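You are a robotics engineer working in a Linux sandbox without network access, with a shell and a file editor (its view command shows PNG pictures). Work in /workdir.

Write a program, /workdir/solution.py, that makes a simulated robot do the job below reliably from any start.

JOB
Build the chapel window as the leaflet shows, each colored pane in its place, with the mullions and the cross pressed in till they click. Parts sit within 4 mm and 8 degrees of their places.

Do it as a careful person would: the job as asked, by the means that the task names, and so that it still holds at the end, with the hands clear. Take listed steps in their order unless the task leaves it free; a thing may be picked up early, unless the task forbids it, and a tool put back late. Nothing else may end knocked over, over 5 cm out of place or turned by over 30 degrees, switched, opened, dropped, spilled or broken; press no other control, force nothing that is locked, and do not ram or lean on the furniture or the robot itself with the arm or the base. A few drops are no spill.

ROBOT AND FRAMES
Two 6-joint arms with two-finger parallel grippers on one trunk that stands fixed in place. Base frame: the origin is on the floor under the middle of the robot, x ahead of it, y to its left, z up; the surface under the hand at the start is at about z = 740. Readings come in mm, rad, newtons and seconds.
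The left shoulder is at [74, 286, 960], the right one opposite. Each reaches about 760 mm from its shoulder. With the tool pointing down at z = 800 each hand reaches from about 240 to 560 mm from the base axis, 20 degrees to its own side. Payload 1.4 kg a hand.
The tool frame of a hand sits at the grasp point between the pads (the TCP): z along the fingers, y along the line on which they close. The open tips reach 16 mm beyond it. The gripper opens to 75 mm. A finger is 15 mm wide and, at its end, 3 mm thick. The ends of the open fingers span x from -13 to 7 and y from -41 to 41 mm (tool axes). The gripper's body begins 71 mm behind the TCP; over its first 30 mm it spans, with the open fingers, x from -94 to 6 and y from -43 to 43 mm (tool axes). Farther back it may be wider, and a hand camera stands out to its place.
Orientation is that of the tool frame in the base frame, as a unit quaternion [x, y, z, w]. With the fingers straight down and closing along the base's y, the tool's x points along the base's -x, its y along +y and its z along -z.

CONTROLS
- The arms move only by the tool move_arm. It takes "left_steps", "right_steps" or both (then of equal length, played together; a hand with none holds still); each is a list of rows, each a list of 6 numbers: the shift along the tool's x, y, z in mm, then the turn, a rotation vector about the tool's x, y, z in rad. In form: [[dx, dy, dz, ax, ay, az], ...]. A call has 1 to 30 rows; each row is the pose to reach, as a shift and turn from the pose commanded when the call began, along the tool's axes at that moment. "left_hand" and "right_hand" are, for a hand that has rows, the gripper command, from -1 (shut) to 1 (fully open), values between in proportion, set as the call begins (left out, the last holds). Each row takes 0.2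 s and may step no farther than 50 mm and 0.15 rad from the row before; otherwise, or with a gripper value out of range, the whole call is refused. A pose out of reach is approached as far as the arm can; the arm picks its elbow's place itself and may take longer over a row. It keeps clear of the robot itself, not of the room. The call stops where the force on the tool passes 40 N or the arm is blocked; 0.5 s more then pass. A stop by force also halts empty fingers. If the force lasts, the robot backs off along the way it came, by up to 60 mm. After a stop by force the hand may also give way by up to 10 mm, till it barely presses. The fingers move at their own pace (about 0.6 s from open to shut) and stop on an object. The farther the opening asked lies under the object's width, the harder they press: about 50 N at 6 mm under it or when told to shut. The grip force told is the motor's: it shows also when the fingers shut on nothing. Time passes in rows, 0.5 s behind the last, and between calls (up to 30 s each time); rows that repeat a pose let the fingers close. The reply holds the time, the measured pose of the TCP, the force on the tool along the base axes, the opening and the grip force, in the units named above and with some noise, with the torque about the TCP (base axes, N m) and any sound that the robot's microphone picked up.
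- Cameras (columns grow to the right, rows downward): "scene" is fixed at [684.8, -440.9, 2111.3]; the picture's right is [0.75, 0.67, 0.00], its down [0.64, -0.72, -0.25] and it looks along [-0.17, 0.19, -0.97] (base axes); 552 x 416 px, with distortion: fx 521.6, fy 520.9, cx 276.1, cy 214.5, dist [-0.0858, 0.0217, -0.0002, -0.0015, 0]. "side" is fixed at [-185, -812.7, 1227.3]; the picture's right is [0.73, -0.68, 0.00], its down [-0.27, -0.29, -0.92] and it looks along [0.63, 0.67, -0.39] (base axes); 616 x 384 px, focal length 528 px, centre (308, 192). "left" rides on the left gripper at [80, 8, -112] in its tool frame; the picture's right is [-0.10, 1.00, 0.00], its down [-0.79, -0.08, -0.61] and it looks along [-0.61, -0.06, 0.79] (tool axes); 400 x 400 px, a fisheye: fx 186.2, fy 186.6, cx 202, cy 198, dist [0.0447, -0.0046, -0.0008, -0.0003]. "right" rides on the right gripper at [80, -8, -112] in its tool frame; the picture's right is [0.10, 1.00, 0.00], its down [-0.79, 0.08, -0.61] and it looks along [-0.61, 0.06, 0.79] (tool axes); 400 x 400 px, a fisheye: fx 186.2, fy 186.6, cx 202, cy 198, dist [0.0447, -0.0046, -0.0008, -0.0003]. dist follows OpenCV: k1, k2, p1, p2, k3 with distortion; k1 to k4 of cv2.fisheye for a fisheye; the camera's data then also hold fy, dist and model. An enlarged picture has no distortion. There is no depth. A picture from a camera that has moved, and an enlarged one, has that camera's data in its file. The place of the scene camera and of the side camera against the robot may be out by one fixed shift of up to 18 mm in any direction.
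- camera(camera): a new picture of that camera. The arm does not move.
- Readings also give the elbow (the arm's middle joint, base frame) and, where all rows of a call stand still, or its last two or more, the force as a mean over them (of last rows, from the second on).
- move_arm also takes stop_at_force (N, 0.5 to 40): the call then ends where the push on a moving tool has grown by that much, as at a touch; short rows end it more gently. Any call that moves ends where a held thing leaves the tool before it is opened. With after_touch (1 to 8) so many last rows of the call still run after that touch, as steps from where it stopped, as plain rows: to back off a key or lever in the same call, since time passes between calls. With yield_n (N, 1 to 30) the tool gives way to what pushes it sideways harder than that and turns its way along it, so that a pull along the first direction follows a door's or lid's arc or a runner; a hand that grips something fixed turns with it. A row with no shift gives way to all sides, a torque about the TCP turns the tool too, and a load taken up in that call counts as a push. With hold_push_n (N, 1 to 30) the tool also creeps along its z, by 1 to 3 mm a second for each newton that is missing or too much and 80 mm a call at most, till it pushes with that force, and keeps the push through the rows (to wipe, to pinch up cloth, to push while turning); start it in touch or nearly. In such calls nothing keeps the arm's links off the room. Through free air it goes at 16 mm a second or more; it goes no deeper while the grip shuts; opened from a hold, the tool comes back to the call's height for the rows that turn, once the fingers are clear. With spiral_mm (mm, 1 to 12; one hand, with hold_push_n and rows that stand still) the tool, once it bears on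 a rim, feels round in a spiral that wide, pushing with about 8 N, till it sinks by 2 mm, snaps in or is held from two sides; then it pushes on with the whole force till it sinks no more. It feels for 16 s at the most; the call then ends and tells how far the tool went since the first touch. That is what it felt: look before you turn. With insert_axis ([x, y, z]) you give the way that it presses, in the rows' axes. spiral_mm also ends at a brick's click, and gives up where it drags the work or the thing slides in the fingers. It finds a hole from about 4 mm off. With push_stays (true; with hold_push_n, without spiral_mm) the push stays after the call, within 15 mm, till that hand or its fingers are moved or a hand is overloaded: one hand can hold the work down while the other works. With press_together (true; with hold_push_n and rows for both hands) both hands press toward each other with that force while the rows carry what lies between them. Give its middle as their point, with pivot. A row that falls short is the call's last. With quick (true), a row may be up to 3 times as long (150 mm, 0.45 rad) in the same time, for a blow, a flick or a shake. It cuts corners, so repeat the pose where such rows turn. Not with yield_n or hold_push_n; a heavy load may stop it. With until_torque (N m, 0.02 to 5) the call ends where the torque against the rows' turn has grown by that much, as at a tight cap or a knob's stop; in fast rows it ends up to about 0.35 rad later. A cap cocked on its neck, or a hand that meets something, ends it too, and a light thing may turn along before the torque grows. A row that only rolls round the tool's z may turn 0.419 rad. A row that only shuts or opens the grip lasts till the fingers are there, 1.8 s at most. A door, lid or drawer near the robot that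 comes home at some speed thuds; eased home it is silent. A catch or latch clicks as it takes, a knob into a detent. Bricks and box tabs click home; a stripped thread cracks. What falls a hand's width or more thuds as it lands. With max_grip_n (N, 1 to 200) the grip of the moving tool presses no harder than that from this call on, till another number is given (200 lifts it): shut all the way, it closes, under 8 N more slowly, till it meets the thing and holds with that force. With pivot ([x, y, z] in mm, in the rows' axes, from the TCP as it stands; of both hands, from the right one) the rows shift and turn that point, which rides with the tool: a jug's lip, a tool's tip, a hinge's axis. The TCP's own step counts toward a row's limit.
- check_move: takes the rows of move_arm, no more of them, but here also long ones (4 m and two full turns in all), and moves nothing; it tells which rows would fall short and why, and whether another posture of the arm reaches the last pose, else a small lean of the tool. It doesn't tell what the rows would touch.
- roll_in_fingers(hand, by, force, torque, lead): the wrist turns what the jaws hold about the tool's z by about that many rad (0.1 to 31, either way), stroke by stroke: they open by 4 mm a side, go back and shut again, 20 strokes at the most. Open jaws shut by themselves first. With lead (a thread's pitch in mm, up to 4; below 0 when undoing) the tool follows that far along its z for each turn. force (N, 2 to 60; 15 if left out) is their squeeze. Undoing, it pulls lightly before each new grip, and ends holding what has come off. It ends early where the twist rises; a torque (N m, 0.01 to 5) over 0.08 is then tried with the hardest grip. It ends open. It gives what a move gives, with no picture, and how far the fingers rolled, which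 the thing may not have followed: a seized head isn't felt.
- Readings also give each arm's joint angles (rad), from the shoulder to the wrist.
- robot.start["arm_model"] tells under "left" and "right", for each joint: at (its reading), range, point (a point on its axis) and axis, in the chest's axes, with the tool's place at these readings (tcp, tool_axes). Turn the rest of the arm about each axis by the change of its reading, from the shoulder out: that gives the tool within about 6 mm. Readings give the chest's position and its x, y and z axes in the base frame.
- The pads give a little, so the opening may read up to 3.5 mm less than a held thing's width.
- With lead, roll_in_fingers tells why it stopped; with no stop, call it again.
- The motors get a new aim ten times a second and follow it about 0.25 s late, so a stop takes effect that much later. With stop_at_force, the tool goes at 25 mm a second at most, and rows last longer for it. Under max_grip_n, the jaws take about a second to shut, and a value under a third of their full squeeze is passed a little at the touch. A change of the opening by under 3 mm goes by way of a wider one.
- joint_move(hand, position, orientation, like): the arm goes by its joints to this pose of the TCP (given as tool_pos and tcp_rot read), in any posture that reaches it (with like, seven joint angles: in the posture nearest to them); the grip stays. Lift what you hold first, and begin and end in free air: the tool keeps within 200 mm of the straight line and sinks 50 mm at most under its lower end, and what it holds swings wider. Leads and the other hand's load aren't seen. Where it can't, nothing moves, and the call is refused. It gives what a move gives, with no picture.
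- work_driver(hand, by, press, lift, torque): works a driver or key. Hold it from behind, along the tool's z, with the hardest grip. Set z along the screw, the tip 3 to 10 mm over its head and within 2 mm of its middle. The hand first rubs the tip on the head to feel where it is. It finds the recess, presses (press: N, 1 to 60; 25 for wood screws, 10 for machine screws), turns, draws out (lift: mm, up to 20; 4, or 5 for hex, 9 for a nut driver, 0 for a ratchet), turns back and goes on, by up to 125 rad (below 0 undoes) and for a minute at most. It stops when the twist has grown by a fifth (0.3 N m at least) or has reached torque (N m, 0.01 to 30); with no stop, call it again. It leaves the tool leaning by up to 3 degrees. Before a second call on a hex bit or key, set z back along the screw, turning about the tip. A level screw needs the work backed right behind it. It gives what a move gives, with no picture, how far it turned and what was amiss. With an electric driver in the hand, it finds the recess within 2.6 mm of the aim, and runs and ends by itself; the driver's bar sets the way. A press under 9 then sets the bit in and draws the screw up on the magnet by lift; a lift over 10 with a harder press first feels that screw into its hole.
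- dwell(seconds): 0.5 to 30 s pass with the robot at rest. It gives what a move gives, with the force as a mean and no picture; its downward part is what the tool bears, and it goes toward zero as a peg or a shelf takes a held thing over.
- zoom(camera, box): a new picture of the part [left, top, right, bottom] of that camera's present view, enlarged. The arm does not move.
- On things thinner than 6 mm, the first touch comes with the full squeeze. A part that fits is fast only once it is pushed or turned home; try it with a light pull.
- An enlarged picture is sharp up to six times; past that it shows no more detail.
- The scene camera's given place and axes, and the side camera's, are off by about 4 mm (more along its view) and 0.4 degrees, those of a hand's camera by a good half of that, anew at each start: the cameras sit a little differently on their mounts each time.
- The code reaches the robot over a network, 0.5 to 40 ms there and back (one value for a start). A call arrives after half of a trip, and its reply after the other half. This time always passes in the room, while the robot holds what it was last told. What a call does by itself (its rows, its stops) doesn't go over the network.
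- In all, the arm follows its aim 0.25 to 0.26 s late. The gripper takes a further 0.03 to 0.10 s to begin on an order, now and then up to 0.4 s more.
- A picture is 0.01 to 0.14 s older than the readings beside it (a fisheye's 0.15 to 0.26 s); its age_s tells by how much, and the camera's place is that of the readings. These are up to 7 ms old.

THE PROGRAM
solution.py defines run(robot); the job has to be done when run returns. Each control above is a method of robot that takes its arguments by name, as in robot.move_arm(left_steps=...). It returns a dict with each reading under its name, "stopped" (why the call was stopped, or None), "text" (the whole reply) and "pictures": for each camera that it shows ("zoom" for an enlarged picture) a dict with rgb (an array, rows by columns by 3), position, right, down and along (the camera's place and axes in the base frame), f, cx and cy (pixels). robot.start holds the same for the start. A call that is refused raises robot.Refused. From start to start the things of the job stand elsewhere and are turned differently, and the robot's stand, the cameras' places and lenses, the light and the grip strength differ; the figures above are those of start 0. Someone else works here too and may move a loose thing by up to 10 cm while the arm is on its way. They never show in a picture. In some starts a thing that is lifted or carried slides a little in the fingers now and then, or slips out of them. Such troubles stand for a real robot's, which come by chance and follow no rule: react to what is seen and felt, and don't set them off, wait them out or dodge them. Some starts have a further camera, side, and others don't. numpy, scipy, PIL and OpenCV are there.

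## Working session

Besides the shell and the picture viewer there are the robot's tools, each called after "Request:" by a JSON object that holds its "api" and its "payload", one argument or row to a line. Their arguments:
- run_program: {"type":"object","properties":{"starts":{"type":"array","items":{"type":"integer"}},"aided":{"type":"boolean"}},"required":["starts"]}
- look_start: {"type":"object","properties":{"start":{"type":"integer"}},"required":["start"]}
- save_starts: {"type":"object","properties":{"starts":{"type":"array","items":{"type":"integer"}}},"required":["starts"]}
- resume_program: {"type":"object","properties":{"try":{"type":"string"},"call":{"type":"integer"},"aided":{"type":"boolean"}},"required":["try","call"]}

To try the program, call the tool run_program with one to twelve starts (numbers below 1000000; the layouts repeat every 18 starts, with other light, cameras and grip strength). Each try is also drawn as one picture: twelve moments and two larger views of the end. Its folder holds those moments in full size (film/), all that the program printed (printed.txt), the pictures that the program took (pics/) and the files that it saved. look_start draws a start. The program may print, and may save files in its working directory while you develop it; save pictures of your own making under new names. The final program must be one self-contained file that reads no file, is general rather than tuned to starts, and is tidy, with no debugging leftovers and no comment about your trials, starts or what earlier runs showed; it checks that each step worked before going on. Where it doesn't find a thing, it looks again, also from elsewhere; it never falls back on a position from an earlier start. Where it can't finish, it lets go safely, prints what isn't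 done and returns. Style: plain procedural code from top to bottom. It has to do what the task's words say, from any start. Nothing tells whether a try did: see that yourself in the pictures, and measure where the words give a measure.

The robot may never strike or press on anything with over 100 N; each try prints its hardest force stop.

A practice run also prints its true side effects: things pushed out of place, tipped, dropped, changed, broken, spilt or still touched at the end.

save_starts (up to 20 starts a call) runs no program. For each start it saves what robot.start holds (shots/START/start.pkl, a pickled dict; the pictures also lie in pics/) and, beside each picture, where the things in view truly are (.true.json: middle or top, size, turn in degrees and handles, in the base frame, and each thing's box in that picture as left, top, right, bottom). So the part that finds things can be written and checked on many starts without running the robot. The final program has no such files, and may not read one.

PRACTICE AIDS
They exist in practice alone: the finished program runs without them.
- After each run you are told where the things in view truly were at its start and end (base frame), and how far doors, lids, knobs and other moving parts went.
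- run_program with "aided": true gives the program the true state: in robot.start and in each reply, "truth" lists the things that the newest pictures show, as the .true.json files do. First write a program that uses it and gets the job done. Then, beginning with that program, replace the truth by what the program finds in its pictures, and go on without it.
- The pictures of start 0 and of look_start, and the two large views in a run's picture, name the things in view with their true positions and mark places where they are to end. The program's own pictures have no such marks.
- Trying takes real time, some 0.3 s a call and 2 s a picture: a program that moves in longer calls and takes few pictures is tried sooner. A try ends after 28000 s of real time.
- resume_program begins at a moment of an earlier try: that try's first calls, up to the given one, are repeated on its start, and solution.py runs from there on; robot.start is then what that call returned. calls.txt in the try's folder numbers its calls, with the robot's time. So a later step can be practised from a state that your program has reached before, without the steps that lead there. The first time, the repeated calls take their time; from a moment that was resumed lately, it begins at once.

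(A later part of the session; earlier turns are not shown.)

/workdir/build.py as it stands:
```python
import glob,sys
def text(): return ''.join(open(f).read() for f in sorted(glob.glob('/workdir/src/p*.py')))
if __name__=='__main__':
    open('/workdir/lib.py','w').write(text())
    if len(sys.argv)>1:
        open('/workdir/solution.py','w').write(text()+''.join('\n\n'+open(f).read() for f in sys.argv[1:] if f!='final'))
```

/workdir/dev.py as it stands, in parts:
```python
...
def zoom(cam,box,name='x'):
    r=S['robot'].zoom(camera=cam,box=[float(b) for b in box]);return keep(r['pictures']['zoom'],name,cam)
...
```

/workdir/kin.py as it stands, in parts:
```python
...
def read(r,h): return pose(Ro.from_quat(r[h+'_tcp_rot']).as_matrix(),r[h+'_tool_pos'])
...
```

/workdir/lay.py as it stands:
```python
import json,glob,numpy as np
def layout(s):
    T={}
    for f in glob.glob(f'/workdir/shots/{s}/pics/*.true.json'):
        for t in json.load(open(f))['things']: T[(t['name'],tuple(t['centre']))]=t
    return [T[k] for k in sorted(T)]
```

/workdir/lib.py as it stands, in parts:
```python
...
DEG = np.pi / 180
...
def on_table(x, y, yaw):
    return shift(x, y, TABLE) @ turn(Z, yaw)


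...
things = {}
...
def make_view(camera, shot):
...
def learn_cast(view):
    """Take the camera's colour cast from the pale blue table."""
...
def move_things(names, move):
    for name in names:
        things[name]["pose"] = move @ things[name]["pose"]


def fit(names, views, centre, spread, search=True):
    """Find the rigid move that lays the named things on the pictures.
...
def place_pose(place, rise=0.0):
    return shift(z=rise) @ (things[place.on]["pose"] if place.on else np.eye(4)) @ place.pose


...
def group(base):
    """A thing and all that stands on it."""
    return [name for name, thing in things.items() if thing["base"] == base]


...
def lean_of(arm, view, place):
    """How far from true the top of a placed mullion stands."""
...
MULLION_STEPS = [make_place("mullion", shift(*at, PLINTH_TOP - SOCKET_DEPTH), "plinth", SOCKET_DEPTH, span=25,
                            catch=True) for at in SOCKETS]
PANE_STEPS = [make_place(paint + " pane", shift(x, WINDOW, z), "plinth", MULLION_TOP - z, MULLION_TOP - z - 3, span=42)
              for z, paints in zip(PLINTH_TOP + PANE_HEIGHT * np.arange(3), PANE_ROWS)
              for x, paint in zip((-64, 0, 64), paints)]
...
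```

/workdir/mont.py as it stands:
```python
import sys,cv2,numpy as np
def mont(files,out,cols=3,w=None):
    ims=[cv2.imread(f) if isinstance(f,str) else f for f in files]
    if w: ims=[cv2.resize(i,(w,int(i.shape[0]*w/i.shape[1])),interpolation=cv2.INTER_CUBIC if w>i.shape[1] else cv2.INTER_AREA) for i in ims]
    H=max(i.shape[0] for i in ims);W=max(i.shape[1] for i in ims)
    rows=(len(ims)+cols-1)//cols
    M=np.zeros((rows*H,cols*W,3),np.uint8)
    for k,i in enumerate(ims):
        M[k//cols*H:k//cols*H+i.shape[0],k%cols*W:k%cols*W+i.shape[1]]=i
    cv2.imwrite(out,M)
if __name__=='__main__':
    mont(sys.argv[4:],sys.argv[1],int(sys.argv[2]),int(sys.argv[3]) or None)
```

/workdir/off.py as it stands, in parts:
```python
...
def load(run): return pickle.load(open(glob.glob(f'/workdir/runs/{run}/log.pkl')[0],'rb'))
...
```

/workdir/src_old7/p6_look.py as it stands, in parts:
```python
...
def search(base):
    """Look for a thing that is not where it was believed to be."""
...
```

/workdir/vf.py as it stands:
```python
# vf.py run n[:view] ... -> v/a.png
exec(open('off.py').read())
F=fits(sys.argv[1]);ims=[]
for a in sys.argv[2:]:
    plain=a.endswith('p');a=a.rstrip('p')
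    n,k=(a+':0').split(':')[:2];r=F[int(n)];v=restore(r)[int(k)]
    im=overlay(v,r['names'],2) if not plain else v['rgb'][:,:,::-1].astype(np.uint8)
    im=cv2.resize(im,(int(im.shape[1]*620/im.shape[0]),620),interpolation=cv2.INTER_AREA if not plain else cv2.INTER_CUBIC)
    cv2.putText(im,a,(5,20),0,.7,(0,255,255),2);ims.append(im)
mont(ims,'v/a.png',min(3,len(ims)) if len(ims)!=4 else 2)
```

```bash
cd /workdir && sed -n '/^\[436 .*=====/,$p' runs/041_start109/dev.txt | grep -v "settle\|over" | cut -c1-260 | tail -42
```

```text
[474 1274s]    look [0.3 0.9 0. ] [-1.1 -0.5  6.5] tilt 0.4 F[1.7 0.8 0.4]
[475 1278s] dip 0 [-1.8  0.5 -0.9] tilt 0.6 F[-2.6 -0.5 -1.3]
[476 1281s] dip 0 [-1.8  0.8 -3.6] tilt 0.9 F[ 0.4  0.4 -1.4]
[476 1281s] let go [-1.8  0.8 -3.6] tilt 0.9 F[ 0.4  0.4 -1.4]
[477 1284s]    !! move_arm pop None
[479 1289s]   fit#234 plinth 1 found 0.96 move [-0.4  0.7 -0.2] [-0.  0.  0.]
[480 1291s]   fit#235 pane 3 2 found 0.95 move [0.3 2.5 5.9] [-1.2 -0.3 -2.4]
[480 1291s]   fit#236 pane 3 2 found 1.00 move [-1.8 -0.1 10.1] [ 0.7 -1.  -2.8]
[485 1310s]   fit#237 plinth 1 found 0.84 move [0.9 0.5 0.3] [ 0.  -0.1  0.1]
[486 1312s]   fit#238 pane 3 2 found 0.38 move [-0.1  0.1 -0.4] [ 1.1 -0.8 -1.1]
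[486 1312s]   fit#239 pane 3 2 found 0.38 move [-0.   0.  -0.5] [ 1.5 -1.1 -0.5]
[491 1335s]   fit#240 plinth 1 found 0.86 move [-0.9 -0.9 -0.8] [-0.1  0.   0.1]
[492 1337s]   fit#241 pane 3 2 found 0.73 move [-0.6  0.2  0.2] [-1.3 -1.2 -1.1]
[492 1337s]   fit#242 pane 3 2 found 0.45 move [-0.3 -0.  -1.2] [-0.5 -0.1 -0.3]
[492 1337s] seated pane 3 True
[492 1337s] PUT pane 3 latched 3
[494 1343s]   fit#243 plinth 1 found 0.91 move [ 1.5 -0.7 -0.2] [-0.  -0.1 -0.1]
[495 1345s]   fit#244 mullion 2 2 found 0.96 move [0.  0.1 0.6] [-0.1  0.1  0.3]
[495 1346s]   fit#245 mullion 2 2 found 0.97 move [-0.   0.1  0.5] [-0.1  0.2  0.7]
[495 1346s] lean mullion 2 [ 0.4 -0.1  0.6]
[496 1348s]   fit#246 mullion 3 2 found 0.86 move [-0.1  0.1  0.8] [-0.1 -0.   0.2]
[496 1348s]   fit#247 mullion 3 2 found 0.85 move [-0.1  0.1  0.8] [-0.1 -0.   0.2]
[496 1348s] lean mullion 3 [0.2 0.3 0.8]
[497 1350s]   fit#248 mullion 4 2 found 0.83 move [-0.2  0.2  0.8] [-0.1 -0.1  0.2]
[497 1350s]   fit#249 mullion 4 2 found 0.83 move [-0.2  0.2  0.9] [ 0.  -0.2  0.2]
[497 1350s] lean mullion 4 [-0.   0.6  0.8]
[498 1352s]   fit#250 mullion 1 2 found 0.98 move [-0.4  0.4  1. ] [-0.  -0.1  0.4]
[498 1352s] lean mullion 1 [0.  0.8 1. ]
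[499 1353s] loosest mullion 4 [('2', array([0.3, 0.2, 0.6])), ('3', array([-0.2,  0.3,  0.8])), ('4', array([-0.5,  0.3,  0.8])), ('1', array([-0.6,  0.5,  1. ]))] oved mullion [526, -6, 822] z748-897 y-127 t0 | oved mullion [488, -57, 823] z748-897 y-127 t0 |
[499 1353s] ===== mullion 4 mullion -> plinth left 16 tilt 40 cost 0.81
[504 1373s]   fit#251 plinth 1 found 0.85 move [ 1.   0.2 -0.3] [ 0.  -0.1  0.1]
[504 1373s]   fit#252 mullion 4 1 found 0.94 move [ 0.1 -0.2  0. ] [0.4 0.6 0.4]
[507 1379s]   fit#253 plinth 1 found 0.87 move [-1.1 -0.7  0.2] [-0.   0.1 -0.1]
[510 1385s]    !! move_arm snap None
[510 1385s] closed 15.1 [0.66 0.   0.85]
[512 1394s] pressed  [-1.4  2.   2.2] 4 of 4
[512 1394s] let go 
[515 1400s]   fit#254 plinth 1 found 0.83 move [ 0.6  0.6 -0.2] [-0.  0.  0.]
[516 1402s]   fit#255 mullion 4 2 found 0.92 move [-0.  -0.   0.2] [-0.   0.2  0.1]
[516 1402s]   fit#256 mullion 4 2 found 0.86 move [-0.9  0.7  4.6] [0.5 0.9 0.1]
[516 1402s] seated mullion 4 True
[519 1413s] END latched 4 filled 9 t 1010.8
```

```bash
cd /workdir && python3 vf.py 041_start109 236:0 236:1 238:0 238:1p 241:0 241:1p; sed -n '/^\[436 .*=====/,/let go/p' runs/041_start109/dev.txt | grep -v "settle\|over" | cut -c1-160 | tail -14
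```

```text
[457 1227s]    look [-1.3  1.1 -2.2] [-1.8  1.3 25.8] tilt 0.6 F[ 0.3  0.1 -0.3]
[462 1242s]   fit#226 pane 3 2 found 0.76 move [-0. -0. -0.] [ 0.  0. -0.]
[462 1242s]   fit#227 pane 3 2 found 0.79 move [-0.6 -1.3 -2.8] [ 0.1 -0.  -0.3]
[462 1242s]   fit#228 pane 3 2 found 0.90 move [-0.  -0.2 -5.6] [ 0.5 -0.3 -0.2]
[462 1243s]   fit#229 plinth 2 found 0.94 move [-0.3  0.3  0. ] [ 0.  -0.  -0.1]
[462 1243s]    look [ 0.1 -0.5 -0. ] [-1.5 -1.6  1.6] tilt 0.3 F[3.5 1.4 0. ]
[474 1273s]   fit#230 pane 3 2 found 0.91 move [-0.  0.  0.] [ 0. -0. -0.]
[474 1273s]   fit#231 pane 3 2 found 0.91 move [-0.1 -0.1  0.1] [ 0.1 -0.1 -0.1]
[474 1273s]   fit#232 pane 3 2 found 0.91 move [-0.1 -0.1  0.1] [ 0.1 -0.1 -0.1]
[474 1274s]   fit#233 plinth 2 found 0.95 move [ 0.5 -0.6 -0. ] [0.1 0.  0.1]
[474 1274s]    look [0.3 0.9 0. ] [-1.1 -0.5  6.5] tilt 0.4 F[1.7 0.8 0.4]
[475 1278s] dip 0 [-1.8  0.5 -0.9] tilt 0.6 F[-2.6 -0.5 -1.3]
[476 1281s] dip 0 [-1.8  0.8 -3.6] tilt 0.9 F[ 0.4  0.4 -1.4]
[476 1281s] let go [-1.8  0.8 -3.6] tilt 0.9 F[ 0.4  0.4 -1.4]
```

View /workdir/v/a.png

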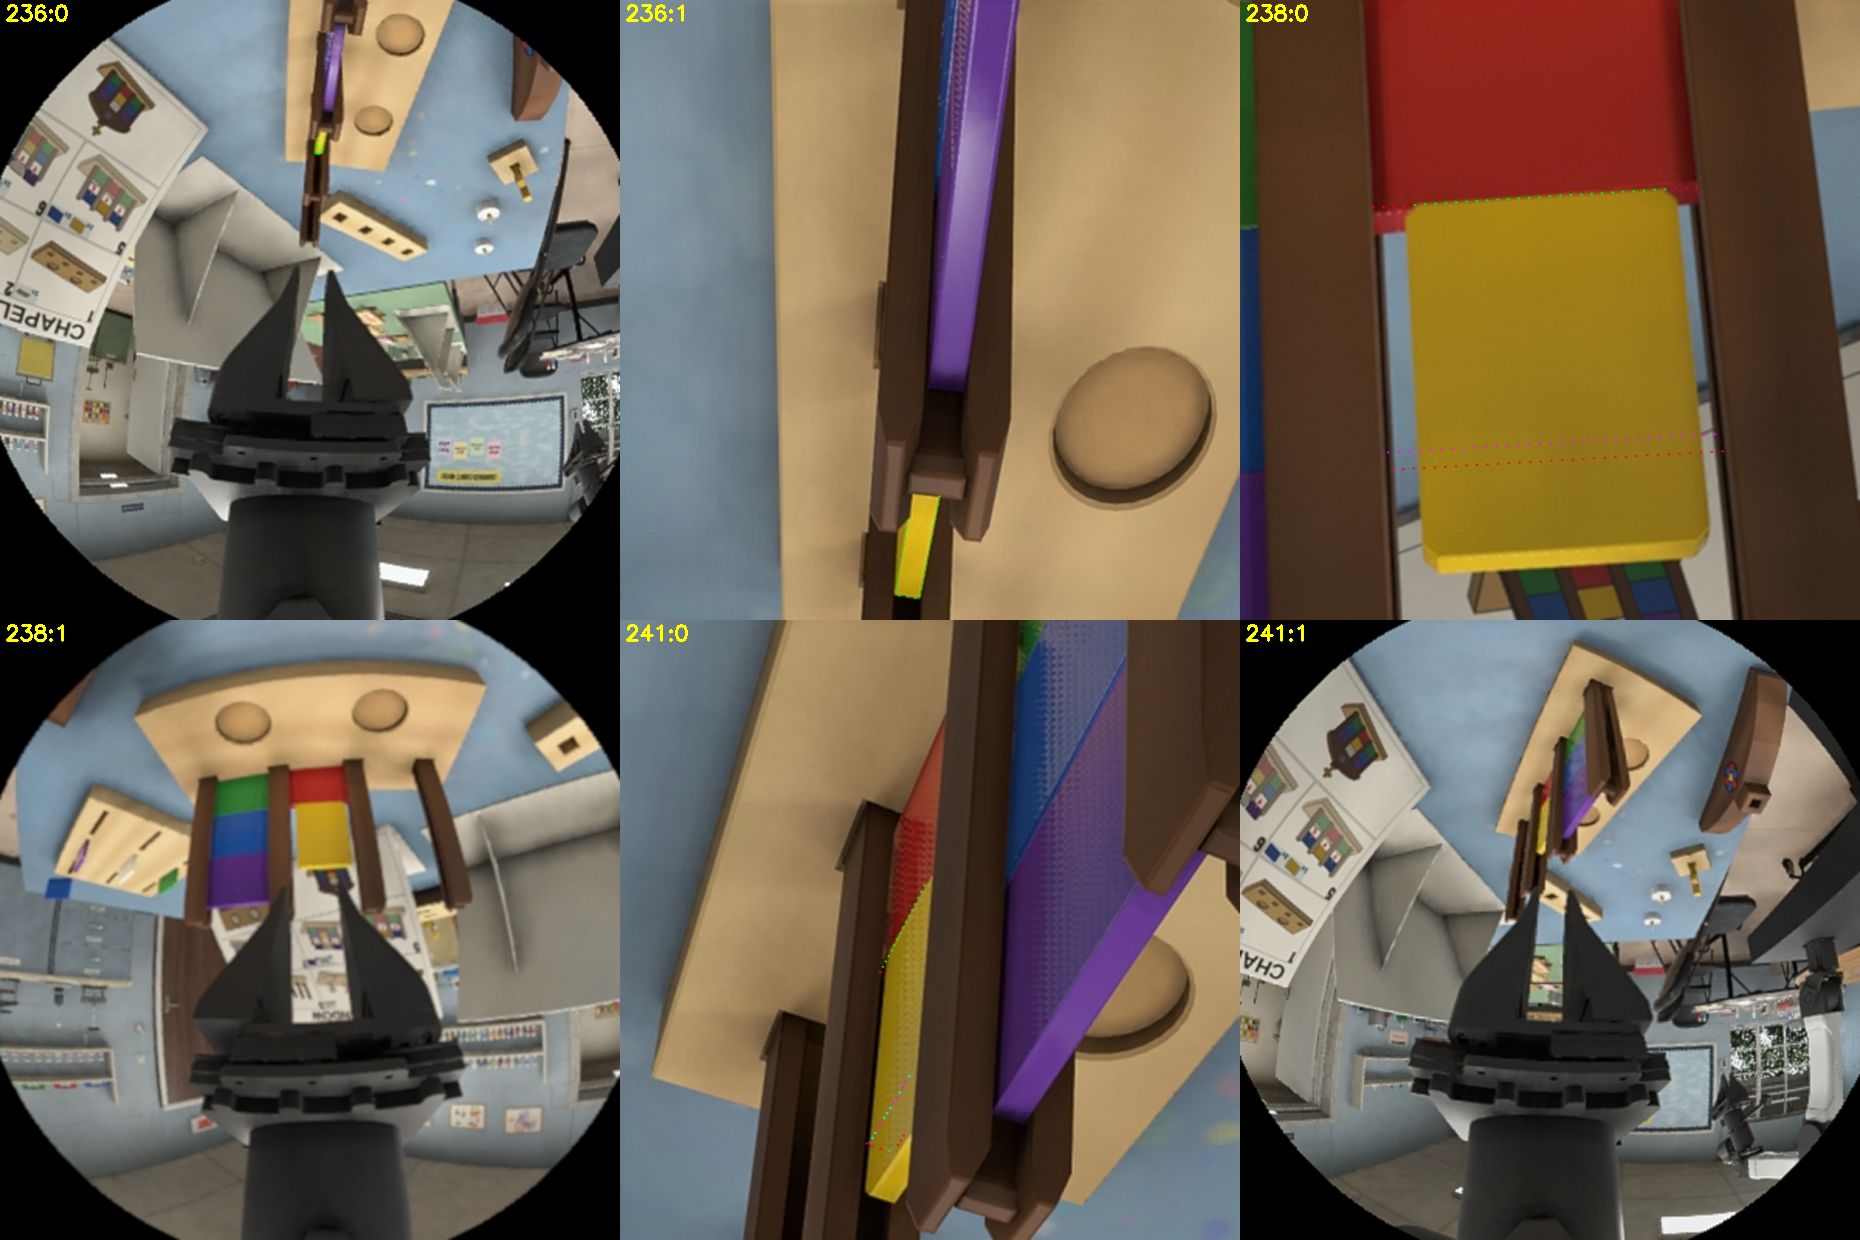

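```bash
cd /workdir && cat > t79.py <<'E'
import re,glob,sys,numpy as np
first=[]
for f in sorted(g for r in ('033','035','036','039','041') for g in glob.glob('runs/%s_start*/dev.txt'%r)):
    cur=None
    for l in open(f):
        if '] let go' in l: cur=[]
        elif cur is not None and 'fit#' in l:
            m=re.search(r'fit#\d+ (.*) (\d) found ([\d.]+) move \[(.*?)\]',l)
            if m[1]=='plinth': cur.append([])
            elif cur: cur[-1].append((float(m[3]),round(float(np.linalg.norm([float(x) for x in m[4].split()])),1)))
        elif cur is not None and '] seated' in l:
            if 'pane' in l:
                if len(cur)>1 or 'False' in l: print(f.split('/')[1],l.strip().split('] ')[1],cur)
                else: first.append(max(x[0] for x in cur[0]))
            cur=None
print(len(first),np.percentile(first,[0,1,5,10,25,50]))
E
python3 t79.py
cat > t80.py <<'E'
exec(open('off.py').read())
import json
def shot(n,cam):
    d='runs/040_start201/pics/%s'%n;c=json.load(open(d+'.json'));c['rgb']=cv2.imread(d+'.png')[:,:,::-1]
    return make_view(cam,{k:(np.array(v) if isinstance(v,list) else v) for k,v in c.items()})
learn_cast(shot('000_right','right'))
for a in (741,753,762):
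    things.clear();view,zoom=shot('%d_right'%a,'right'),shot('%d_zoom'%(a+1),'right');zoom['pose']=view['pose']
    things['plinth']=dict(shape='plinth',pose=on_table(514,150,-89*DEG),base='plinth')
    for k,p in enumerate(MULLION_STEPS): p.part='m%d'%k;things[p.part]=dict(shape='mullion',pose=place_pose(p),base='plinth')
    for k,p in enumerate(PANE_STEPS[:8]): things['p%d'%k]=dict(shape=p.shape,pose=place_pose(p),base='plinth')
    for sp in ([15,15,15,.05,.05,.05],[3,3,3,.01,.01,.01]):
        mv,f,_=fit(group('plinth'),[view],things['plinth']['pose'][:3,3],np.diag(sp));move_things(group('plinth'),mv)
    close_up=lambda *a:zoom
    L=[things['plinth']['pose'][:3,:3].T@lean_of(None,view,p) for p in MULLION_STEPS[2:]]
    print(a,'found %.2f'%f,*L,'gap',(L[1]-L[0])[0].round(1))
E
python3 t80.py
```

```text
033_start53 seated pane 9 True [[(0.0, 0.0), (0.0, 0.0)], [(0.98, 0.1)]]
033_start53 seated pane 3 True [[(0.3, 0.2), (0.29, 0.4)], [(0.88, 1.1), (0.87, 2.4)]]
033_start54 seated pane 9 True [[(0.0, 0.0), (0.0, 0.0)], [(1.0, 0.8)]]
033_start54 seated pane 5 True [[(0.3, 0.3), (0.31, 1.0)], [(1.0, 0.7)]]
033_start55 seated pane 9 True [[(0.0, 0.0), (0.0, 0.0)], [(1.0, 0.1)]]
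033_start55 seated pane 6 False [[(0.0, 0.1), (0.0, 0.1)], [(0.0, 0.5), (0.0, 2.0)], [(0.0, 0.0), (0.0, 0.0)], [(0.0, 2.7), (0.0, 2.8)]]
033_start55 seated pane 8 True [[(0.62, 2.2), (0.96, 4.0)], [(1.0, 1.1)]]
033_start59 seated pane 9 True [[(0.0, 0.0), (0.0, 0.0)], [(0.89, 0.3), (0.9, 0.7)]]
033_start65 seated pane 9 True [[(0.25, 0.4), (0.27, 1.3)], [(0.97, 1.1)]]
033_start69 seated pane 9 True [[(0.0, 0.0), (0.0, 0.0)], [(1.0, 0.1)]]
033_start69 seated pane 2 True [[(0.0, 0.0), (0.0, 0.0)], [(0.99, 0.8)]]
033_start69 seated pane 7 True [[(0.0, 0.0), (0.0, 0.0)], [(0.94, 0.8), (0.95, 1.5)]]
035_start58 seated pane 9 True [[(0.0, 0.0), (0.0, 0.0)], [(1.0, 0.4)]]
035_start58 seated pane 1 False [[(0.0, 0.5), (1.0, 40.4)], [(0.01, 1.1), (0.85, 38.3)], [(0.0, 0.2), (0.92, 41.4)], [(0.06, 0.1), (0.74, 32.4)]]
035_start77 seated pane 9 True [[(0.0, 0.0), (0.0, 0.0)], [(0.99, 0.3)]]
036_start66 seated pane 9 True [[(0.0, 0.0), (0.0, 0.0)], [(0.93, 0.5), (0.93, 0.7)]]
036_start66 seated pane 1 True [[(0.93, 0.9), (0.98, 6.8)], [(0.92, 0.4), (0.91, 0.8)]]
036_start68 seated pane 7 False [[(0.0, 0.3), (0.0, 0.4)], [(0.1, 1.1), (0.32, 3.2)], [(0.0, 0.1), (0.0, 1.2)], [(0.0, 0.0), (0.0, 0.0)]]
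036_start71 seated pane 9 True [[(0.0, 0.0), (0.0, 0.0)], [(0.99, 0.9)]]
036_start72 seated pane 9 True [[(0.0, 0.0), (0.0, 0.0)], [(0.99, 0.3)]]
036_start74 seated pane 2 True [[(0.0, 0.0), (0.0, 0.0)], [(0.93, 0.4), (0.93, 0.4)]]
036_start82 seated pane 2 True [[(0.0, 0.0), (0.0, 0.0)], [(0.99, 0.5)]]
036_start82 seated pane 8 True [[(0.36, 0.3), (0.98, 3.7)], [(1.0, 1.6)]]
036_start87 seated pane 9 True [[(0.0, 0.0), (0.0, 0.0)], [(0.88, 0.5), (0.69, 2.3)]]
036_start87 seated pane 2 True [[(0.0, 0.0), (0.0, 0.0)], [(0.97, 0.6)]]
036_start87 seated pane 7 True [[(0.0, 0.0), (0.0, 0.0)], [(0.64, 4.4), (0.2, 0.4)], [(0.95, 0.1), (0.94, 0.1)]]
039_start100 seated pane 2 True [[(0.0, 0.0), (0.0, 0.0)], [(0.96, 0.3)]]
039_start105 seated pane 9 True [[(0.0, 0.0), (0.0, 0.0)], [(0.86, 0.1), (0.89, 0.2)]]
039_start105 seated pane 2 True [[(0.0, 0.0), (0.0, 0.0)], [(1.0, 0.8)]]
039_start107 seated pane 9 True [[(0.0, 0.0), (0.0, 0.0)], [(0.99, 0.4)]]
039_start109 seated pane 9 True [[(0.0, 0.0), (0.0, 0.0)], [(0.98, 0.4)]]
039_start109 seated pane 2 True [[(0.0, 0.0), (0.0, 0.0)], [(0.97, 0.7)]]
039_start109 seated pane 6 True [[(0.73, 0.7), (0.88, 3.8)], [(0.75, 0.3), (0.75, 0.9)]]
039_start109 seated pane 7 True [[(0.5, 0.4), (0.0, 0.0)], [(0.97, 0.2)]]
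039_start109 seated pane 8 True [[(0.7, 0.2), (0.98, 3.9)], [(1.0, 1.2)]]
039_start112 seated pane 9 True [[(0.0, 0.0), (0.0, 0.0)], [(0.99, 0.8)]]
039_start113 seated pane 9 True [[(0.0, 0.0), (0.0, 0.0)], [(0.99, 1.8)]]
041_start109 seated pane 1 True [[(0.76, 1.0), (1.0, 3.6)], [(0.99, 1.1)]]
041_start109 seated pane 9 True [[(0.0, 0.0), (0.0, 0.0)], [(0.99, 0.9)]]
041_start109 seated pane 3 True [[(0.95, 6.4), (1.0, 10.3)], [(0.38, 0.4), (0.38, 0.5)], [(0.73, 0.7), (0.45, 1.2)]]
323 [0.61   0.6988 0.91   0.942  0.98   0.99  ]
741 found 0.88 [-0.138 -0.016  0.529] [-0.131  0.07   0.52 ] gap 0.0
753 found 0.88 [-0.176 -0.198  0.654] [-0.15  -0.099  0.592] gap 0.0
762 found 0.68 [ 0.059 -0.277  0.485] [ 9.291 -0.452  0.406] gap 9.2
```

```bash
cd /workdir; ls; wc -l src/*.py; cat build.py; cat ed.py
```

```text
__pycache__
a.txt
a1.py
b.txt
build.py
c0.py
dev.py
dev.txt
drop.py
e1.py
e10.py
e11.py
e12.py
e2.py
e3.py
e5.py
e6.py
e7.py
e8.py
e9.py
ed.py
final_v1.py
hooks.py
k0.py
kin.py
lay.py
lg.sh
lg2.sh
lib.py
m1.py
mont.py
off.py
pics
plot.py
reach.py
rect.py
runs
seg.py
shots
solution.py
src
src_final1
src_old10
src_old11
src_old12
src_old13
src_old6
src_old7
src_old8
src_old9
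st.py
stands.pkl
start0
summ.py
t1.py
t10.py
t11.py
t12.py
t13.py
t14.py
t15.py
t16.py
t17.py
t18.py
t19.py
t2.py
t20.py
t21.py
t22.py
t23.py
t24.py
t25.py
t26.py
t27.py
t28.py
t29.py
t3.py
t30.py
t31.py
t32.py
t33.py
t34.py
t35.py
t36.py
t37.py
t38.py
t39.py
t4.py
t40.py
t41.py
t42.py
t43.py
t44.py
t45.py
t46.py
t47.py
t48.py
t49.py
t5.py
t50.py
t51.py
t52.py
t53.py
t54.py
t55.py
t56.py
t57.py
t58.py
t59.py
t6.py
t60.py
t61.py
t62.py
t63.py
t64.py
t65.py
t66.py
t67.py
t68.py
t69.py
t7.py
t70.py
t71.py
t72.py
t73.py
t74.py
t75.py
t76.py
t77.py
t78.py
t79.py
t8.py
t80.py
t9.py
unused.py
v
vc.py
vf.py
vz.py
x37.py
x38.py
zooms.pkl
  132 src/p1_arm.py
  154 src/p2_shapes.py
  407 src/p3_vision.py
  186 src/p4_move.py
  249 src/p5_plan.py
  353 src/p6_look.py
  464 src/p7_job.py
 1945 total
import glob,sys
def text(): return ''.join(open(f).read() for f in sorted(glob.glob('/workdir/src/p*.py')))
if __name__=='__main__':
    open('/workdir/lib.py','w').write(text())
    if len(sys.argv)>1:
        open('/workdir/solution.py','w').write(text()+''.join('\n\n'+open(f).read() for f in sys.argv[1:] if f!='final'))
def sub(p,a,b,n=1):
    p='/workdir/'+p;s=open(p).read();assert a in s,(p,a);open(p,'w').write(s.replace(a,b) if n==0 else s.replace(a,b,n))
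def between(p,a,b,new):
    p='/workdir/'+p;s=open(p).read();i=s.index(a);j=s.index(b,i) if b else len(s);open(p,'w').write(s[:i]+new+s[j:])
```

```bash
cd /workdir; cat src/p7_job.py
```

```text
# ---------------------------------------------------------------- handling a part

def top_of(name):
    return apply(things[name]["pose"], [(0, 0, SHAPES[things[name]["shape"]]["points"][:, 2].max())])[0]


def inspect(arm, name):
    """Look at a part that stands ahead of the hand."""
    view, base = picture(arm), things[name]["base"]
    if not sight(arm, base, [view]):
        raise Trouble(f"the {base} is not where it was", base)
    turned = things[name]["pose"] @ turn(Z, np.pi / 2)
    if base == "holder" and gold_covered(view, turned) > gold_covered(view, things[name]["pose"]):
        things[name]["pose"] = turned
        raise Trouble("the cross stands the other way")
    play = {0: (0.8, 0.6, 0.1, 0.02, 0.01, 0.02)}
    if base != name and not refit(name, [view], things[name]["pose"] @ shift(z=8), play):
        raise Trouble(f"{name} is not in the {base}", name)


def check_grip(arm, views=None):
    """See how the held part sits in the fingers: as believed, a little off, slid down, or swung between the pads."""
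    spreads = {0: (0.1, 0.1, 0.1, 0.001, 0.001, 0.001), 0.02: (1, 0.6, 1, 0.008, 0.007, 0.008),
               0.04: (1.2, 0.6, 6, 0.008, 0.01, 0.008), 0.2: (10, 0.6, 12, 0.008, 0.25, 0.008)}
    if arm.opening < arm.width / 2:
        raise Trouble(f"{arm.held} has left the hand")
    if views is None:
        view, points = picture(arm), outline_of(arm.held)
        views = [view, close_up(arm, view, points[points[:, 2] < points[:, 2].min() + 75])]
    plumb = arm.tool @ shift(z=5) @ turn(Y, np.arctan2(arm.tool[2, 0], arm.tool[2, 2]))
    seen = refit(arm.held, views, plumb, spreads)
    arm.grip = inverse(arm.tool) @ things[arm.held]["pose"]
    return seen


def grab(move):
    """Shut the fingers on a part."""
    arm, name, width = move.arm, move.name, move.grip[1]

    def goal(rise=0.0):
        return shift(z=rise) @ things[name]["pose"] @ move.grasp

    belief.tried.append((name, arm.hand, move.grip))
    above = outline_of(name)[:, 2].max() - apply(goal(), [(6, 0, 16)])[0, 2] + 18
    travel(arm, joints_for(arm.hand, goal(above)), gape(width))
    inspect(arm, name)
    settle(arm, goal(above - 5), TIPS, 2.0, 0.03)
    slide(arm, goal(4))
    sight(arm, things[name]["base"], [picture(arm)])
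    settle(arm, goal(), TIPS, 0.8, 0.015)
    if length(step_between(goal(), arm.tool)[:3]) > 6:
        raise Trouble(f"the hand does not get to {name}", name)
    shut(arm)
    if not max(0.8, width - 4.5) < arm.opening < width + 3:
        set_fingers(arm, gape(width))
        raise Trouble(f"the fingers did not close on {name}", name)
    miss = step_between(goal(), arm.tool)
    arm.held, arm.width, things[name]["base"] = name, arm.opening, arm.hand
    arm.grip = inverse(move.grasp @ from_step(miss * [1, 0, 1, 0, 1, 0]))
    for place in STEPS:
        place.part = None if place.part == name else place.part


def catches_due():
    return sum(place.catch for place in STEPS if place.part)


def press_home(arm, catches):
    """Push straight down, harder each time, till so many catches have been heard to take; then ease off."""
    for push in (3.0, 4.5, 6.0):
        drive(arm, [joints_for(arm.hand, shift(z=-1.5) @ arm.tool)], push)
        if belief.latched >= catches:
            break
    if push > 3:
        drive(arm, [arm.joints], 3.0)


def press_on_top(arm, name):
    """Press a part home with the shut finger tips."""
    shut(arm)
    corners = np.array([(6, 0, 15.6), (-7.4, 0, 15.6)])
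    tip = corners[apply(arm.tool, corners)[:, 2].argmin()]
    goal = shift(*top_of(name) - apply(arm.tool, [tip])[0]) @ arm.tool
    for _ in range(3):
        slide(arm, shift(z=6) @ goal)
        settle(arm, shift(z=4) @ goal, tip, 1.0, 0.05)
        slide(arm, goal)
        press_home(arm, catches_due())
        if belief.latched >= catches_due():
            break
    lift(arm, 25)


def let_go(arm, place):
    """Open the fingers, draw back, and check that the part sits in its place."""
    name, arm.held = arm.held, None
    things[name].update(base="plinth", pose=place_pose(place))
    place.part, place.tries = name, 0
    set_fingers(arm, arm.width + 10)
    lift(arm, 50)
    if not is_seated(arm, name):
        things[name]["pose"], place.part = place_pose(place, place.entry), None
        raise Trouble(f"{name} does not sit in its place", name)


def is_seated(arm, name):
    """Look at a part that was just let go: from where the hand is, and then from other sides."""
    for swing in (None, 0.0, 0.7, -0.7):
        arm, view = (arm, picture(arm)) if swing is None else look_over(middle_of(name), 230, swing, 30 * DEG)
        if not sight(arm, "plinth", [view]):
            continue
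        seat, views = things[name]["pose"], [view, close_up(arm, view, outline_of(name))]
        seen = refit(name, views, seat, {0: (1, 1, 1.5, 0.02, 0.02, 0.02), 0.04: (2, 2, 6, 0.05, 0.05, 0.03)}, 0.5)
        off = abs(outline_of(name) - apply(seat, SHAPES[things[name]["shape"]]["points"]))
        if not seen or off.max() > 3.5 or kind_of(name) in ("pane", "mullion"):
            things[name]["pose"] = seat
        if seen and off.max() < {"cross": 6, "mullion": 12}.get(kind_of(name), 3.5):
            return True
    return False


def lean_of(arm, view, place):
    """How far from true the top of a placed mullion stands."""
    seat = things[place.part]["pose"] = place_pose(place)
    top = top_of(place.part)
    refit(place.part, [view, close_up(arm, view, [top - [0, 0, 25]])], seat @ shift(z=8),
          {0: (0.3, 0.3, 1, 0.006, 0.006, 0.01), 0.04: (0.3, 0.3, 1, 0.04, 0.04, 0.02)})
    return top_of(place.part) - top


def pried_apart(arm, place):
    """Whether the mullions beside a pane's place stand too far apart for their grooves to guide it."""
    view = picture(arm)
    sight(arm, "plinth", [view])
    first, second = (lean_of(arm, view, post) for post in MULLION_STEPS if abs(post.pose - place.pose)[0, 3] < 40)
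    return (second - first) @ place_pose(place)[:3, 0] > 2.2


def waits_for_catch(name):
    """A pane may wedge beside a mullion that has come out of its catch."""
    return kind_of(name) == "pane" and belief.latched < catches_due()


def best_twist(arm, place):
    """The turn, among those that leave the held part as it is, with which it goes to a place best."""
    turns = SYMMETRIES[kind_of(arm.held)]
    costs = working_costs(arm, place_pose(place, place.release + 2) @ turns @ inverse(arm.grip), arm.width + 10, 0.2)
    if not np.isfinite(costs.min()):
        raise Trouble(f"{arm.held} can't be put there as it is held")
    return turns[costs.argmin()]


def leave(arm, spot):
    """Lower the held part till it is felt to touch the table, and leave it there."""
    name, pose = arm.held, spot.pose @ best_twist(arm, spot)
    belief.worked_at = spot.pose[:3, 3]
    travel(arm, joints_for(arm.hand, shift(z=28) @ pose @ inverse(arm.grip)))
    check_grip(arm)
    sight_racks(arm, picture(arm), spot.pose[:3, 3])
    slide(arm, shift(z=14) @ pose @ inverse(arm.grip))
    settle(arm, shift(z=11) @ pose @ inverse(arm.grip), TIPS, 2.0, 0.012)
    for drop in (8, 7, 7, 7):
        height = middle_of(name)[2]
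        dip(arm, middle_of(name), drop, 0.8)
        if height - middle_of(name)[2] < drop - 3:
            break
    arm.held, things[name]["base"] = None, name
    set_down(name, shift(*(things[name]["pose"] - pose)[:2, 3]) @ pose)
    doubt(name, [4, 4, 0, 0, 0, 0.04])
    set_fingers(arm, arm.width + 10)
    lift(arm, 50)


# The tries at lowering a part that is let fall: how far past its mark to aim, the push, and how far short will do.
# A pane has to be inside its grooves, but only just: deeper down it would lever a mullion out of its catch.
DIPS = {"pane": [(beyond, 0, 1.2) for beyond in (-1.8, -0.5, 0.7, 2.0, 3.5)],
        "gable": [(-1.5, 0, 1.5), (-0.3, 0, 1.5), (0.8, 0, 1.5), (1.5, 0.3, 2.5), (1.5, 0.6, 4.5)],
        "cross": [(0.5, 0.8, -1.5), (2.5, 1.2, -1.5)]}
# A camera is least sure along its line of sight, so a part that does not go in is tried farther off and nearer by.
ASIDES = {"part": (0.0, 0.0, 1.4, -1.4), "cross": (0.0, 2.5, -2.5, 5.0), "cross, edge on": (1.6, 4.1, -0.9, 6.6)}


def put(arm, place):
    """Take the held part to its place in the window, guided by the hand's camera, and leave it there."""
    name, twist = arm.held, best_twist(arm, place)
    foot, dropped = apply(inverse(twist), [(0, 0, 0)]), place.release > 0 and not place.catch

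    def goal(rise):
        return place_pose(place, rise) @ twist @ inverse(arm.grip)

    def foot_now():
        return apply(things[name]["pose"], foot)[0]

    def height():
        return foot_now()[2] - place_pose(place)[2, 3]

    def look():
        view = picture(arm)
        mouth = apply(place_pose(place, place.entry), circle(place.span, 0, corners=8))
        views = [view, close_up(arm, view, np.vstack([mouth, outline_of(name) if dropped else foot_now()]))]
        if not check_grip(arm, views):
            raise Trouble(f"{name} is not seen in the hand")
        if not sight(arm, "plinth", views):
            raise Trouble("the plinth is not where it was", "plinth")
        if place.on == "gable":
            refit("gable", views, things["gable"]["pose"], {0: (1.2, 0.6, 0.3, 0.01, 0.002, 0.005)})

    def line_up(aside):
        slide(arm, goal(place.entry + 9))
        for count in range(5):
            lean, away = shoulder_lean(arm, foot_now()), unit((foot_now() - (arm.tool @ arm.mount)[:3, 3])[:2])
            across = lean * min(8.5, place.entry + 7 - place.release) + aside * away
            was_there = settle(arm, shift(*across) @ goal(place.entry + 6), apply(arm.grip, foot)[0], 0.7, 0.012, lean)
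            if count and was_there:
                break
            look()

    def enter():
        low = max(place.release, place.entry - 7)
        for beyond, push, slack in DIPS.get(kind_of(name), [(0, 0.8, 2.2), (0, 2.0, 2.2)]):
            dip(arm, foot_now(), height() - low + beyond, push)
            if name == "cross":
                check_grip(arm)
            if height() < low + slack or belief.latched > catches_due():
                return True
        return False

    belief.worked_at = place_pose(place)[:3, 3]
    edge_on = abs(arm.grip[1, 1]) > 0.7
    sidesteps = (-40, 40) if name == "gable" and edge_on else (0,)
    hovers = joints_for(arm.hand, goal(place.entry + 25) @ shift(y=np.array(sidesteps)))
    travel(arm, hovers[leeway(hovers).argmax()])
    if name == "cross":
        shut(arm, GENTLE)
    look()
    asides = ASIDES["part" if name != "cross" else "cross, edge on" if edge_on else "cross"]
    for aside in np.roll(asides, -place.tries):
        line_up(aside)
        place.tries, entered = place.tries + 1, enter()
        if waits_for_catch(name) and (not entered or pried_apart(arm, place)):
            raise Trouble(f"{name} has pushed a mullion aside")
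        if entered:
            break
    else:
        raise Trouble(f"{name} does not go in")
    if place.catch and not place.release:
        slide(arm, goal(0))
        press_home(arm, catches_due() + 1)
    let_go(arm, place)
    if place.catch and place.release:
        press_on_top(arm, name)


def carry_out(move):
    """Pick a part up and take it to the window, or to a spot on the table."""
    grab(move)
    slide(move.arm, shift(z=45) @ move.arm.tool)
    check_grip(move.arm)
    (put if move.place.on else leave)(move.arm, move.place)


# ---------------------------------------------------------------- the job

LIGHT_STEPS = [make_place("light", shift(*at, PLINTH_TOP - RECESS_DEPTH), "plinth", RECESS_DEPTH, span=25)
               for at in RECESSES]
MULLION_STEPS = [make_place("mullion", shift(*at, PLINTH_TOP - SOCKET_DEPTH), "plinth", SOCKET_DEPTH, span=25,
                            catch=True) for at in SOCKETS]
PANE_STEPS = [make_place(paint + " pane", shift(x, WINDOW, z), "plinth", MULLION_TOP - z, MULLION_TOP - z - 3, span=42)
              for z, paints in zip(PLINTH_TOP + PANE_HEIGHT * np.arange(3), PANE_ROWS)
              for x, paint in zip((-64, 0, 64), paints)]
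GABLE_STEP = make_place("gable", shift(0, WINDOW, MULLION_TOP - GABLE_DEPTH), "plinth", GABLE_DEPTH, GABLE_DEPTH, 110)
CROSS_STEP = make_place("cross", shift(z=GABLE_TOP - BOSS_DEPTH), "gable", BOSS_DEPTH, 5.0, span=22, catch=True)
STEPS = [*LIGHT_STEPS, *MULLION_STEPS, *PANE_STEPS, GABLE_STEP, CROSS_STEP]
MOST_STEPS, MOST_FAILURES, TRIES_PER_GRASP = 120, 10, 3
MOST_PRESSES, PRESSES_PER_ROUND = 15, 6


def loose_parts(shape_name):
    placed = [place.part for place in STEPS]
    return [name for name, thing in things.items() if thing["shape"] == shape_name and name not in placed]


def cost_of_taking(name):
    ways = holds(name, things[name]["pose"], 1.0)
    return min((costs + grasps_for(*grip)[1]).min() for (_, grip), costs in ways.items())


def behind_the_window(name):
    """Whether the window, once it stands, will be in the way of taking a part."""
    unhindered = cost_of_taking(name)
    things["window"] = {"shape": "window", "pose": things["plinth"]["pose"], "base": "window"}
    hindered = cost_of_taking(name)
    del things["window"]
    return hindered > unhindered + 1.5


def next_move(place):
    """The next move towards filling a place: straight there, by way of the table, or to make room."""
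    gable_moves = sum(name == "gable" for name, _, _ in belief.tried)
    if place is MULLION_STEPS[0] and gable_moves < 3 and behind_the_window("gable"):
        move = move_by_table(["gable"], GABLE_STEP)
        if np.isfinite(move.cost):
            return move
    names = loose_parts(place.shape)
    for care in (1.0, 0.3):
        move = cheapest(direct_move(name, place, care) for name in names)
        if move.cost > 1.8:
            move = cheapest([move, move_by_table(names, place, care)])
        for name in names:
            if not np.isfinite(move.cost):
                points = [things[name]["pose"][:3, 3], place_pose(place)[:3, 3]]
                others = in_the_way(name, place, [other for other in loose_parts("mullion") if other != name], care)
                move = move_by_table(others, MULLION_STEPS[-1], care, points) if others else move
        if np.isfinite(move.cost):
            return move
    raise Trouble(f"no hand can take a {place.shape} to its place", names[0])


def set_aside(arm):
    """Leave the held part on the table, upright if that can be done."""
    spots = free_spots(arm.held, True)
    poses = np.array([spot.pose for spot in spots]).reshape(-1, 1, 4, 4) @ SYMMETRIES[kind_of(arm.held)]
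    costs = (working_costs(arm, poses @ inverse(arm.grip), gape(arm.width)) + 4 * (1 - poses[..., 2, 2])).min(1)
    if not np.isfinite(costs).any():
        raise Trouble(f"there is no spot for {arm.held}")
    leave(arm, spots[costs.argmin()])


def loosest_mullion():
    """The place whose mullion stands farthest from true; those that were pressed again already count less."""
    places = [place for place in MULLION_STEPS if place.part]
    arm, view = look_over(np.mean([top_of(place.part) for place in places], 0) - [0, 0, 50], 260, slant=35 * DEG)
    if not sight(arm, "plinth", [view]):
        raise Trouble("the plinth is not where it was", "plinth")
    scores = [min(length(lean_of(arm, view, place)), 3) - length((top_of(place.part) - belief.worked_at)[:2]) / 100
              - 2 * belief.reseated.count(place.part) for place in places]
    return places[np.argmax(scores)]


def press_cross():
    """Come down on the cross once more with the shut finger tips, wherever the gable stands."""
    poses, costs = grasps_for(0, 0, 0, 0, 0, 0, 0)
    tools = shift(*top_of("gable") + [0, 0, 6]) @ turn(Z, np.arange(0, 360, 30) * DEG)[:, None] @ poses
    ways = [(arm, working_costs(arm, tools, 0) + costs) for arm in arms.values()]
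    arm, costs = min(ways, key=lambda way: way[1].min())
    if np.isfinite(costs.min()):
        travel(arm, joints_for(arm.hand, shift(z=25) @ tools.reshape(-1, 4, 4)[costs.argmin()]), 20)
        inspect(arm, "gable")
        press_on_top(arm, "gable")


def secure():
    """A catch has let go or never took: press the cross again, or the likeliest mullion, with the gable off."""
    if len(belief.reseated) >= MOST_PRESSES:
        raise Trouble("a catch is open")
    if CROSS_STEP.part and len(belief.reseated) % PRESSES_PER_ROUND == 0:
        things["gable"]["shape"] = GABLE_STEP.shape = "crown"
        things.pop("cross", None)
        belief.reseated.append("cross")
        press_cross()
        return
    if GABLE_STEP.part:
        move = move_by_table(["gable"], GABLE_STEP)
        move = move if np.isfinite(move.cost) else move_by_table(["gable"], GABLE_STEP, care=0.3)
        if not np.isfinite(move.cost):
            raise Trouble("no hand can take the gable off")
        carry_out(move)
        return
    place, catches = loosest_mullion(), belief.latched + 1
    belief.reseated.append(place.part)
    move = direct_move(place.part, place, widths=[18])
    move = move if move.cost < 2.5 else direct_move(place.part, place)
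    if np.isfinite(move.cost):
        grab(move)
        slide(move.arm, place_pose(place) @ inverse(move.arm.grip))
        press_home(move.arm, catches)
        let_go(move.arm, place)


def recover(trouble):
    """Take the hands out of the work, and note what has to be looked for."""
    if trouble.missing and trouble.missing not in belief.lost:
        belief.lost.append(trouble.missing)
    for arm in arms.values():
        if arm.held:
            shut(arm)
        if arm.held and arm.opening < arm.width / 2:
            name, arm.held = arm.held, None
            belief.lost.insert(0, name)
            things[name]["base"] = name
            move_things([name], shift(z=min(0, TABLE + RACK_FLOOR - outline_of(name)[:, 2].min())))
        for place in MULLION_STEPS:
            if arm.held and length((things[arm.held]["pose"] - place_pose(place))[:3, 3]) < 4:
                let_go(arm, place)
        if clearance(arm.hand, arm.joints, arm.opening, load_of(arm)) < 15:
            lift(arm, 40)


def take_step(keep_grasp):
    """Do the next thing that the job needs; False when there is none left.

    A part that is still held after a failure is tried again as it is, or set down for a new grasp.
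    """
    place = next((place for place in STEPS if not place.part), None)
    carrier = next((arm for arm in arms.values() if arm.held), None)
    if "plinth" not in things:
        survey()
    elif belief.lost:
        (search_rack if belief.lost[0] in RACKS else search_part)(belief.lost[0])
        belief.lost.pop(0)
    elif loose_parts("tinted pane"):
        name_panes()
    elif carrier and keep_grasp and things[carrier.held]["shape"] == place.shape and not waits_for_catch(carrier.held):
        put(carrier, place)
    elif carrier:
        set_aside(carrier)
    elif belief.latched < catches_due():
        secure()
    elif place:
        belief.reseated.clear()
        carry_out(next_move(place))
    else:
        return False
    return True


def finish(robot):
    """Set down what is still held, take the hands away, and tell what is not done."""
    for arm in arms.values():
        try:
            if arm.held:
                set_aside(arm)
            travel(arm, PARKED)
        except (Trouble, robot.Refused, ValueError, cv2.error) as error:
            print("The", arm.hand, "hand could not get clear:", error)
    left = [place.shape for place in STEPS if not place.part]
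    if left:
        print("Not in place:", ", ".join(left))
    if belief.latched < catches_due():
        print("Not all catches have clicked home.")


def run(robot):
    wake(robot)
    trouble, failures, done = None, 0, 0
    for _ in range(MOST_STEPS):
        try:
            if trouble:
                recover(trouble)
            trouble = None
            if not take_step(keep_grasp=failures % TRIES_PER_GRASP > 0):
                break
        except (Trouble, robot.Refused, ValueError, cv2.error) as error:
            trouble, failures = error if isinstance(error, Trouble) else Trouble(str(error)), failures + 1
        filled = sum(bool(place.part) for place in STEPS)
        if filled > done:
            done, failures = filled, 0
        if failures > MOST_FAILURES:
            break
    if trouble:
        print("Given up:", trouble)
    finish(robot)
```

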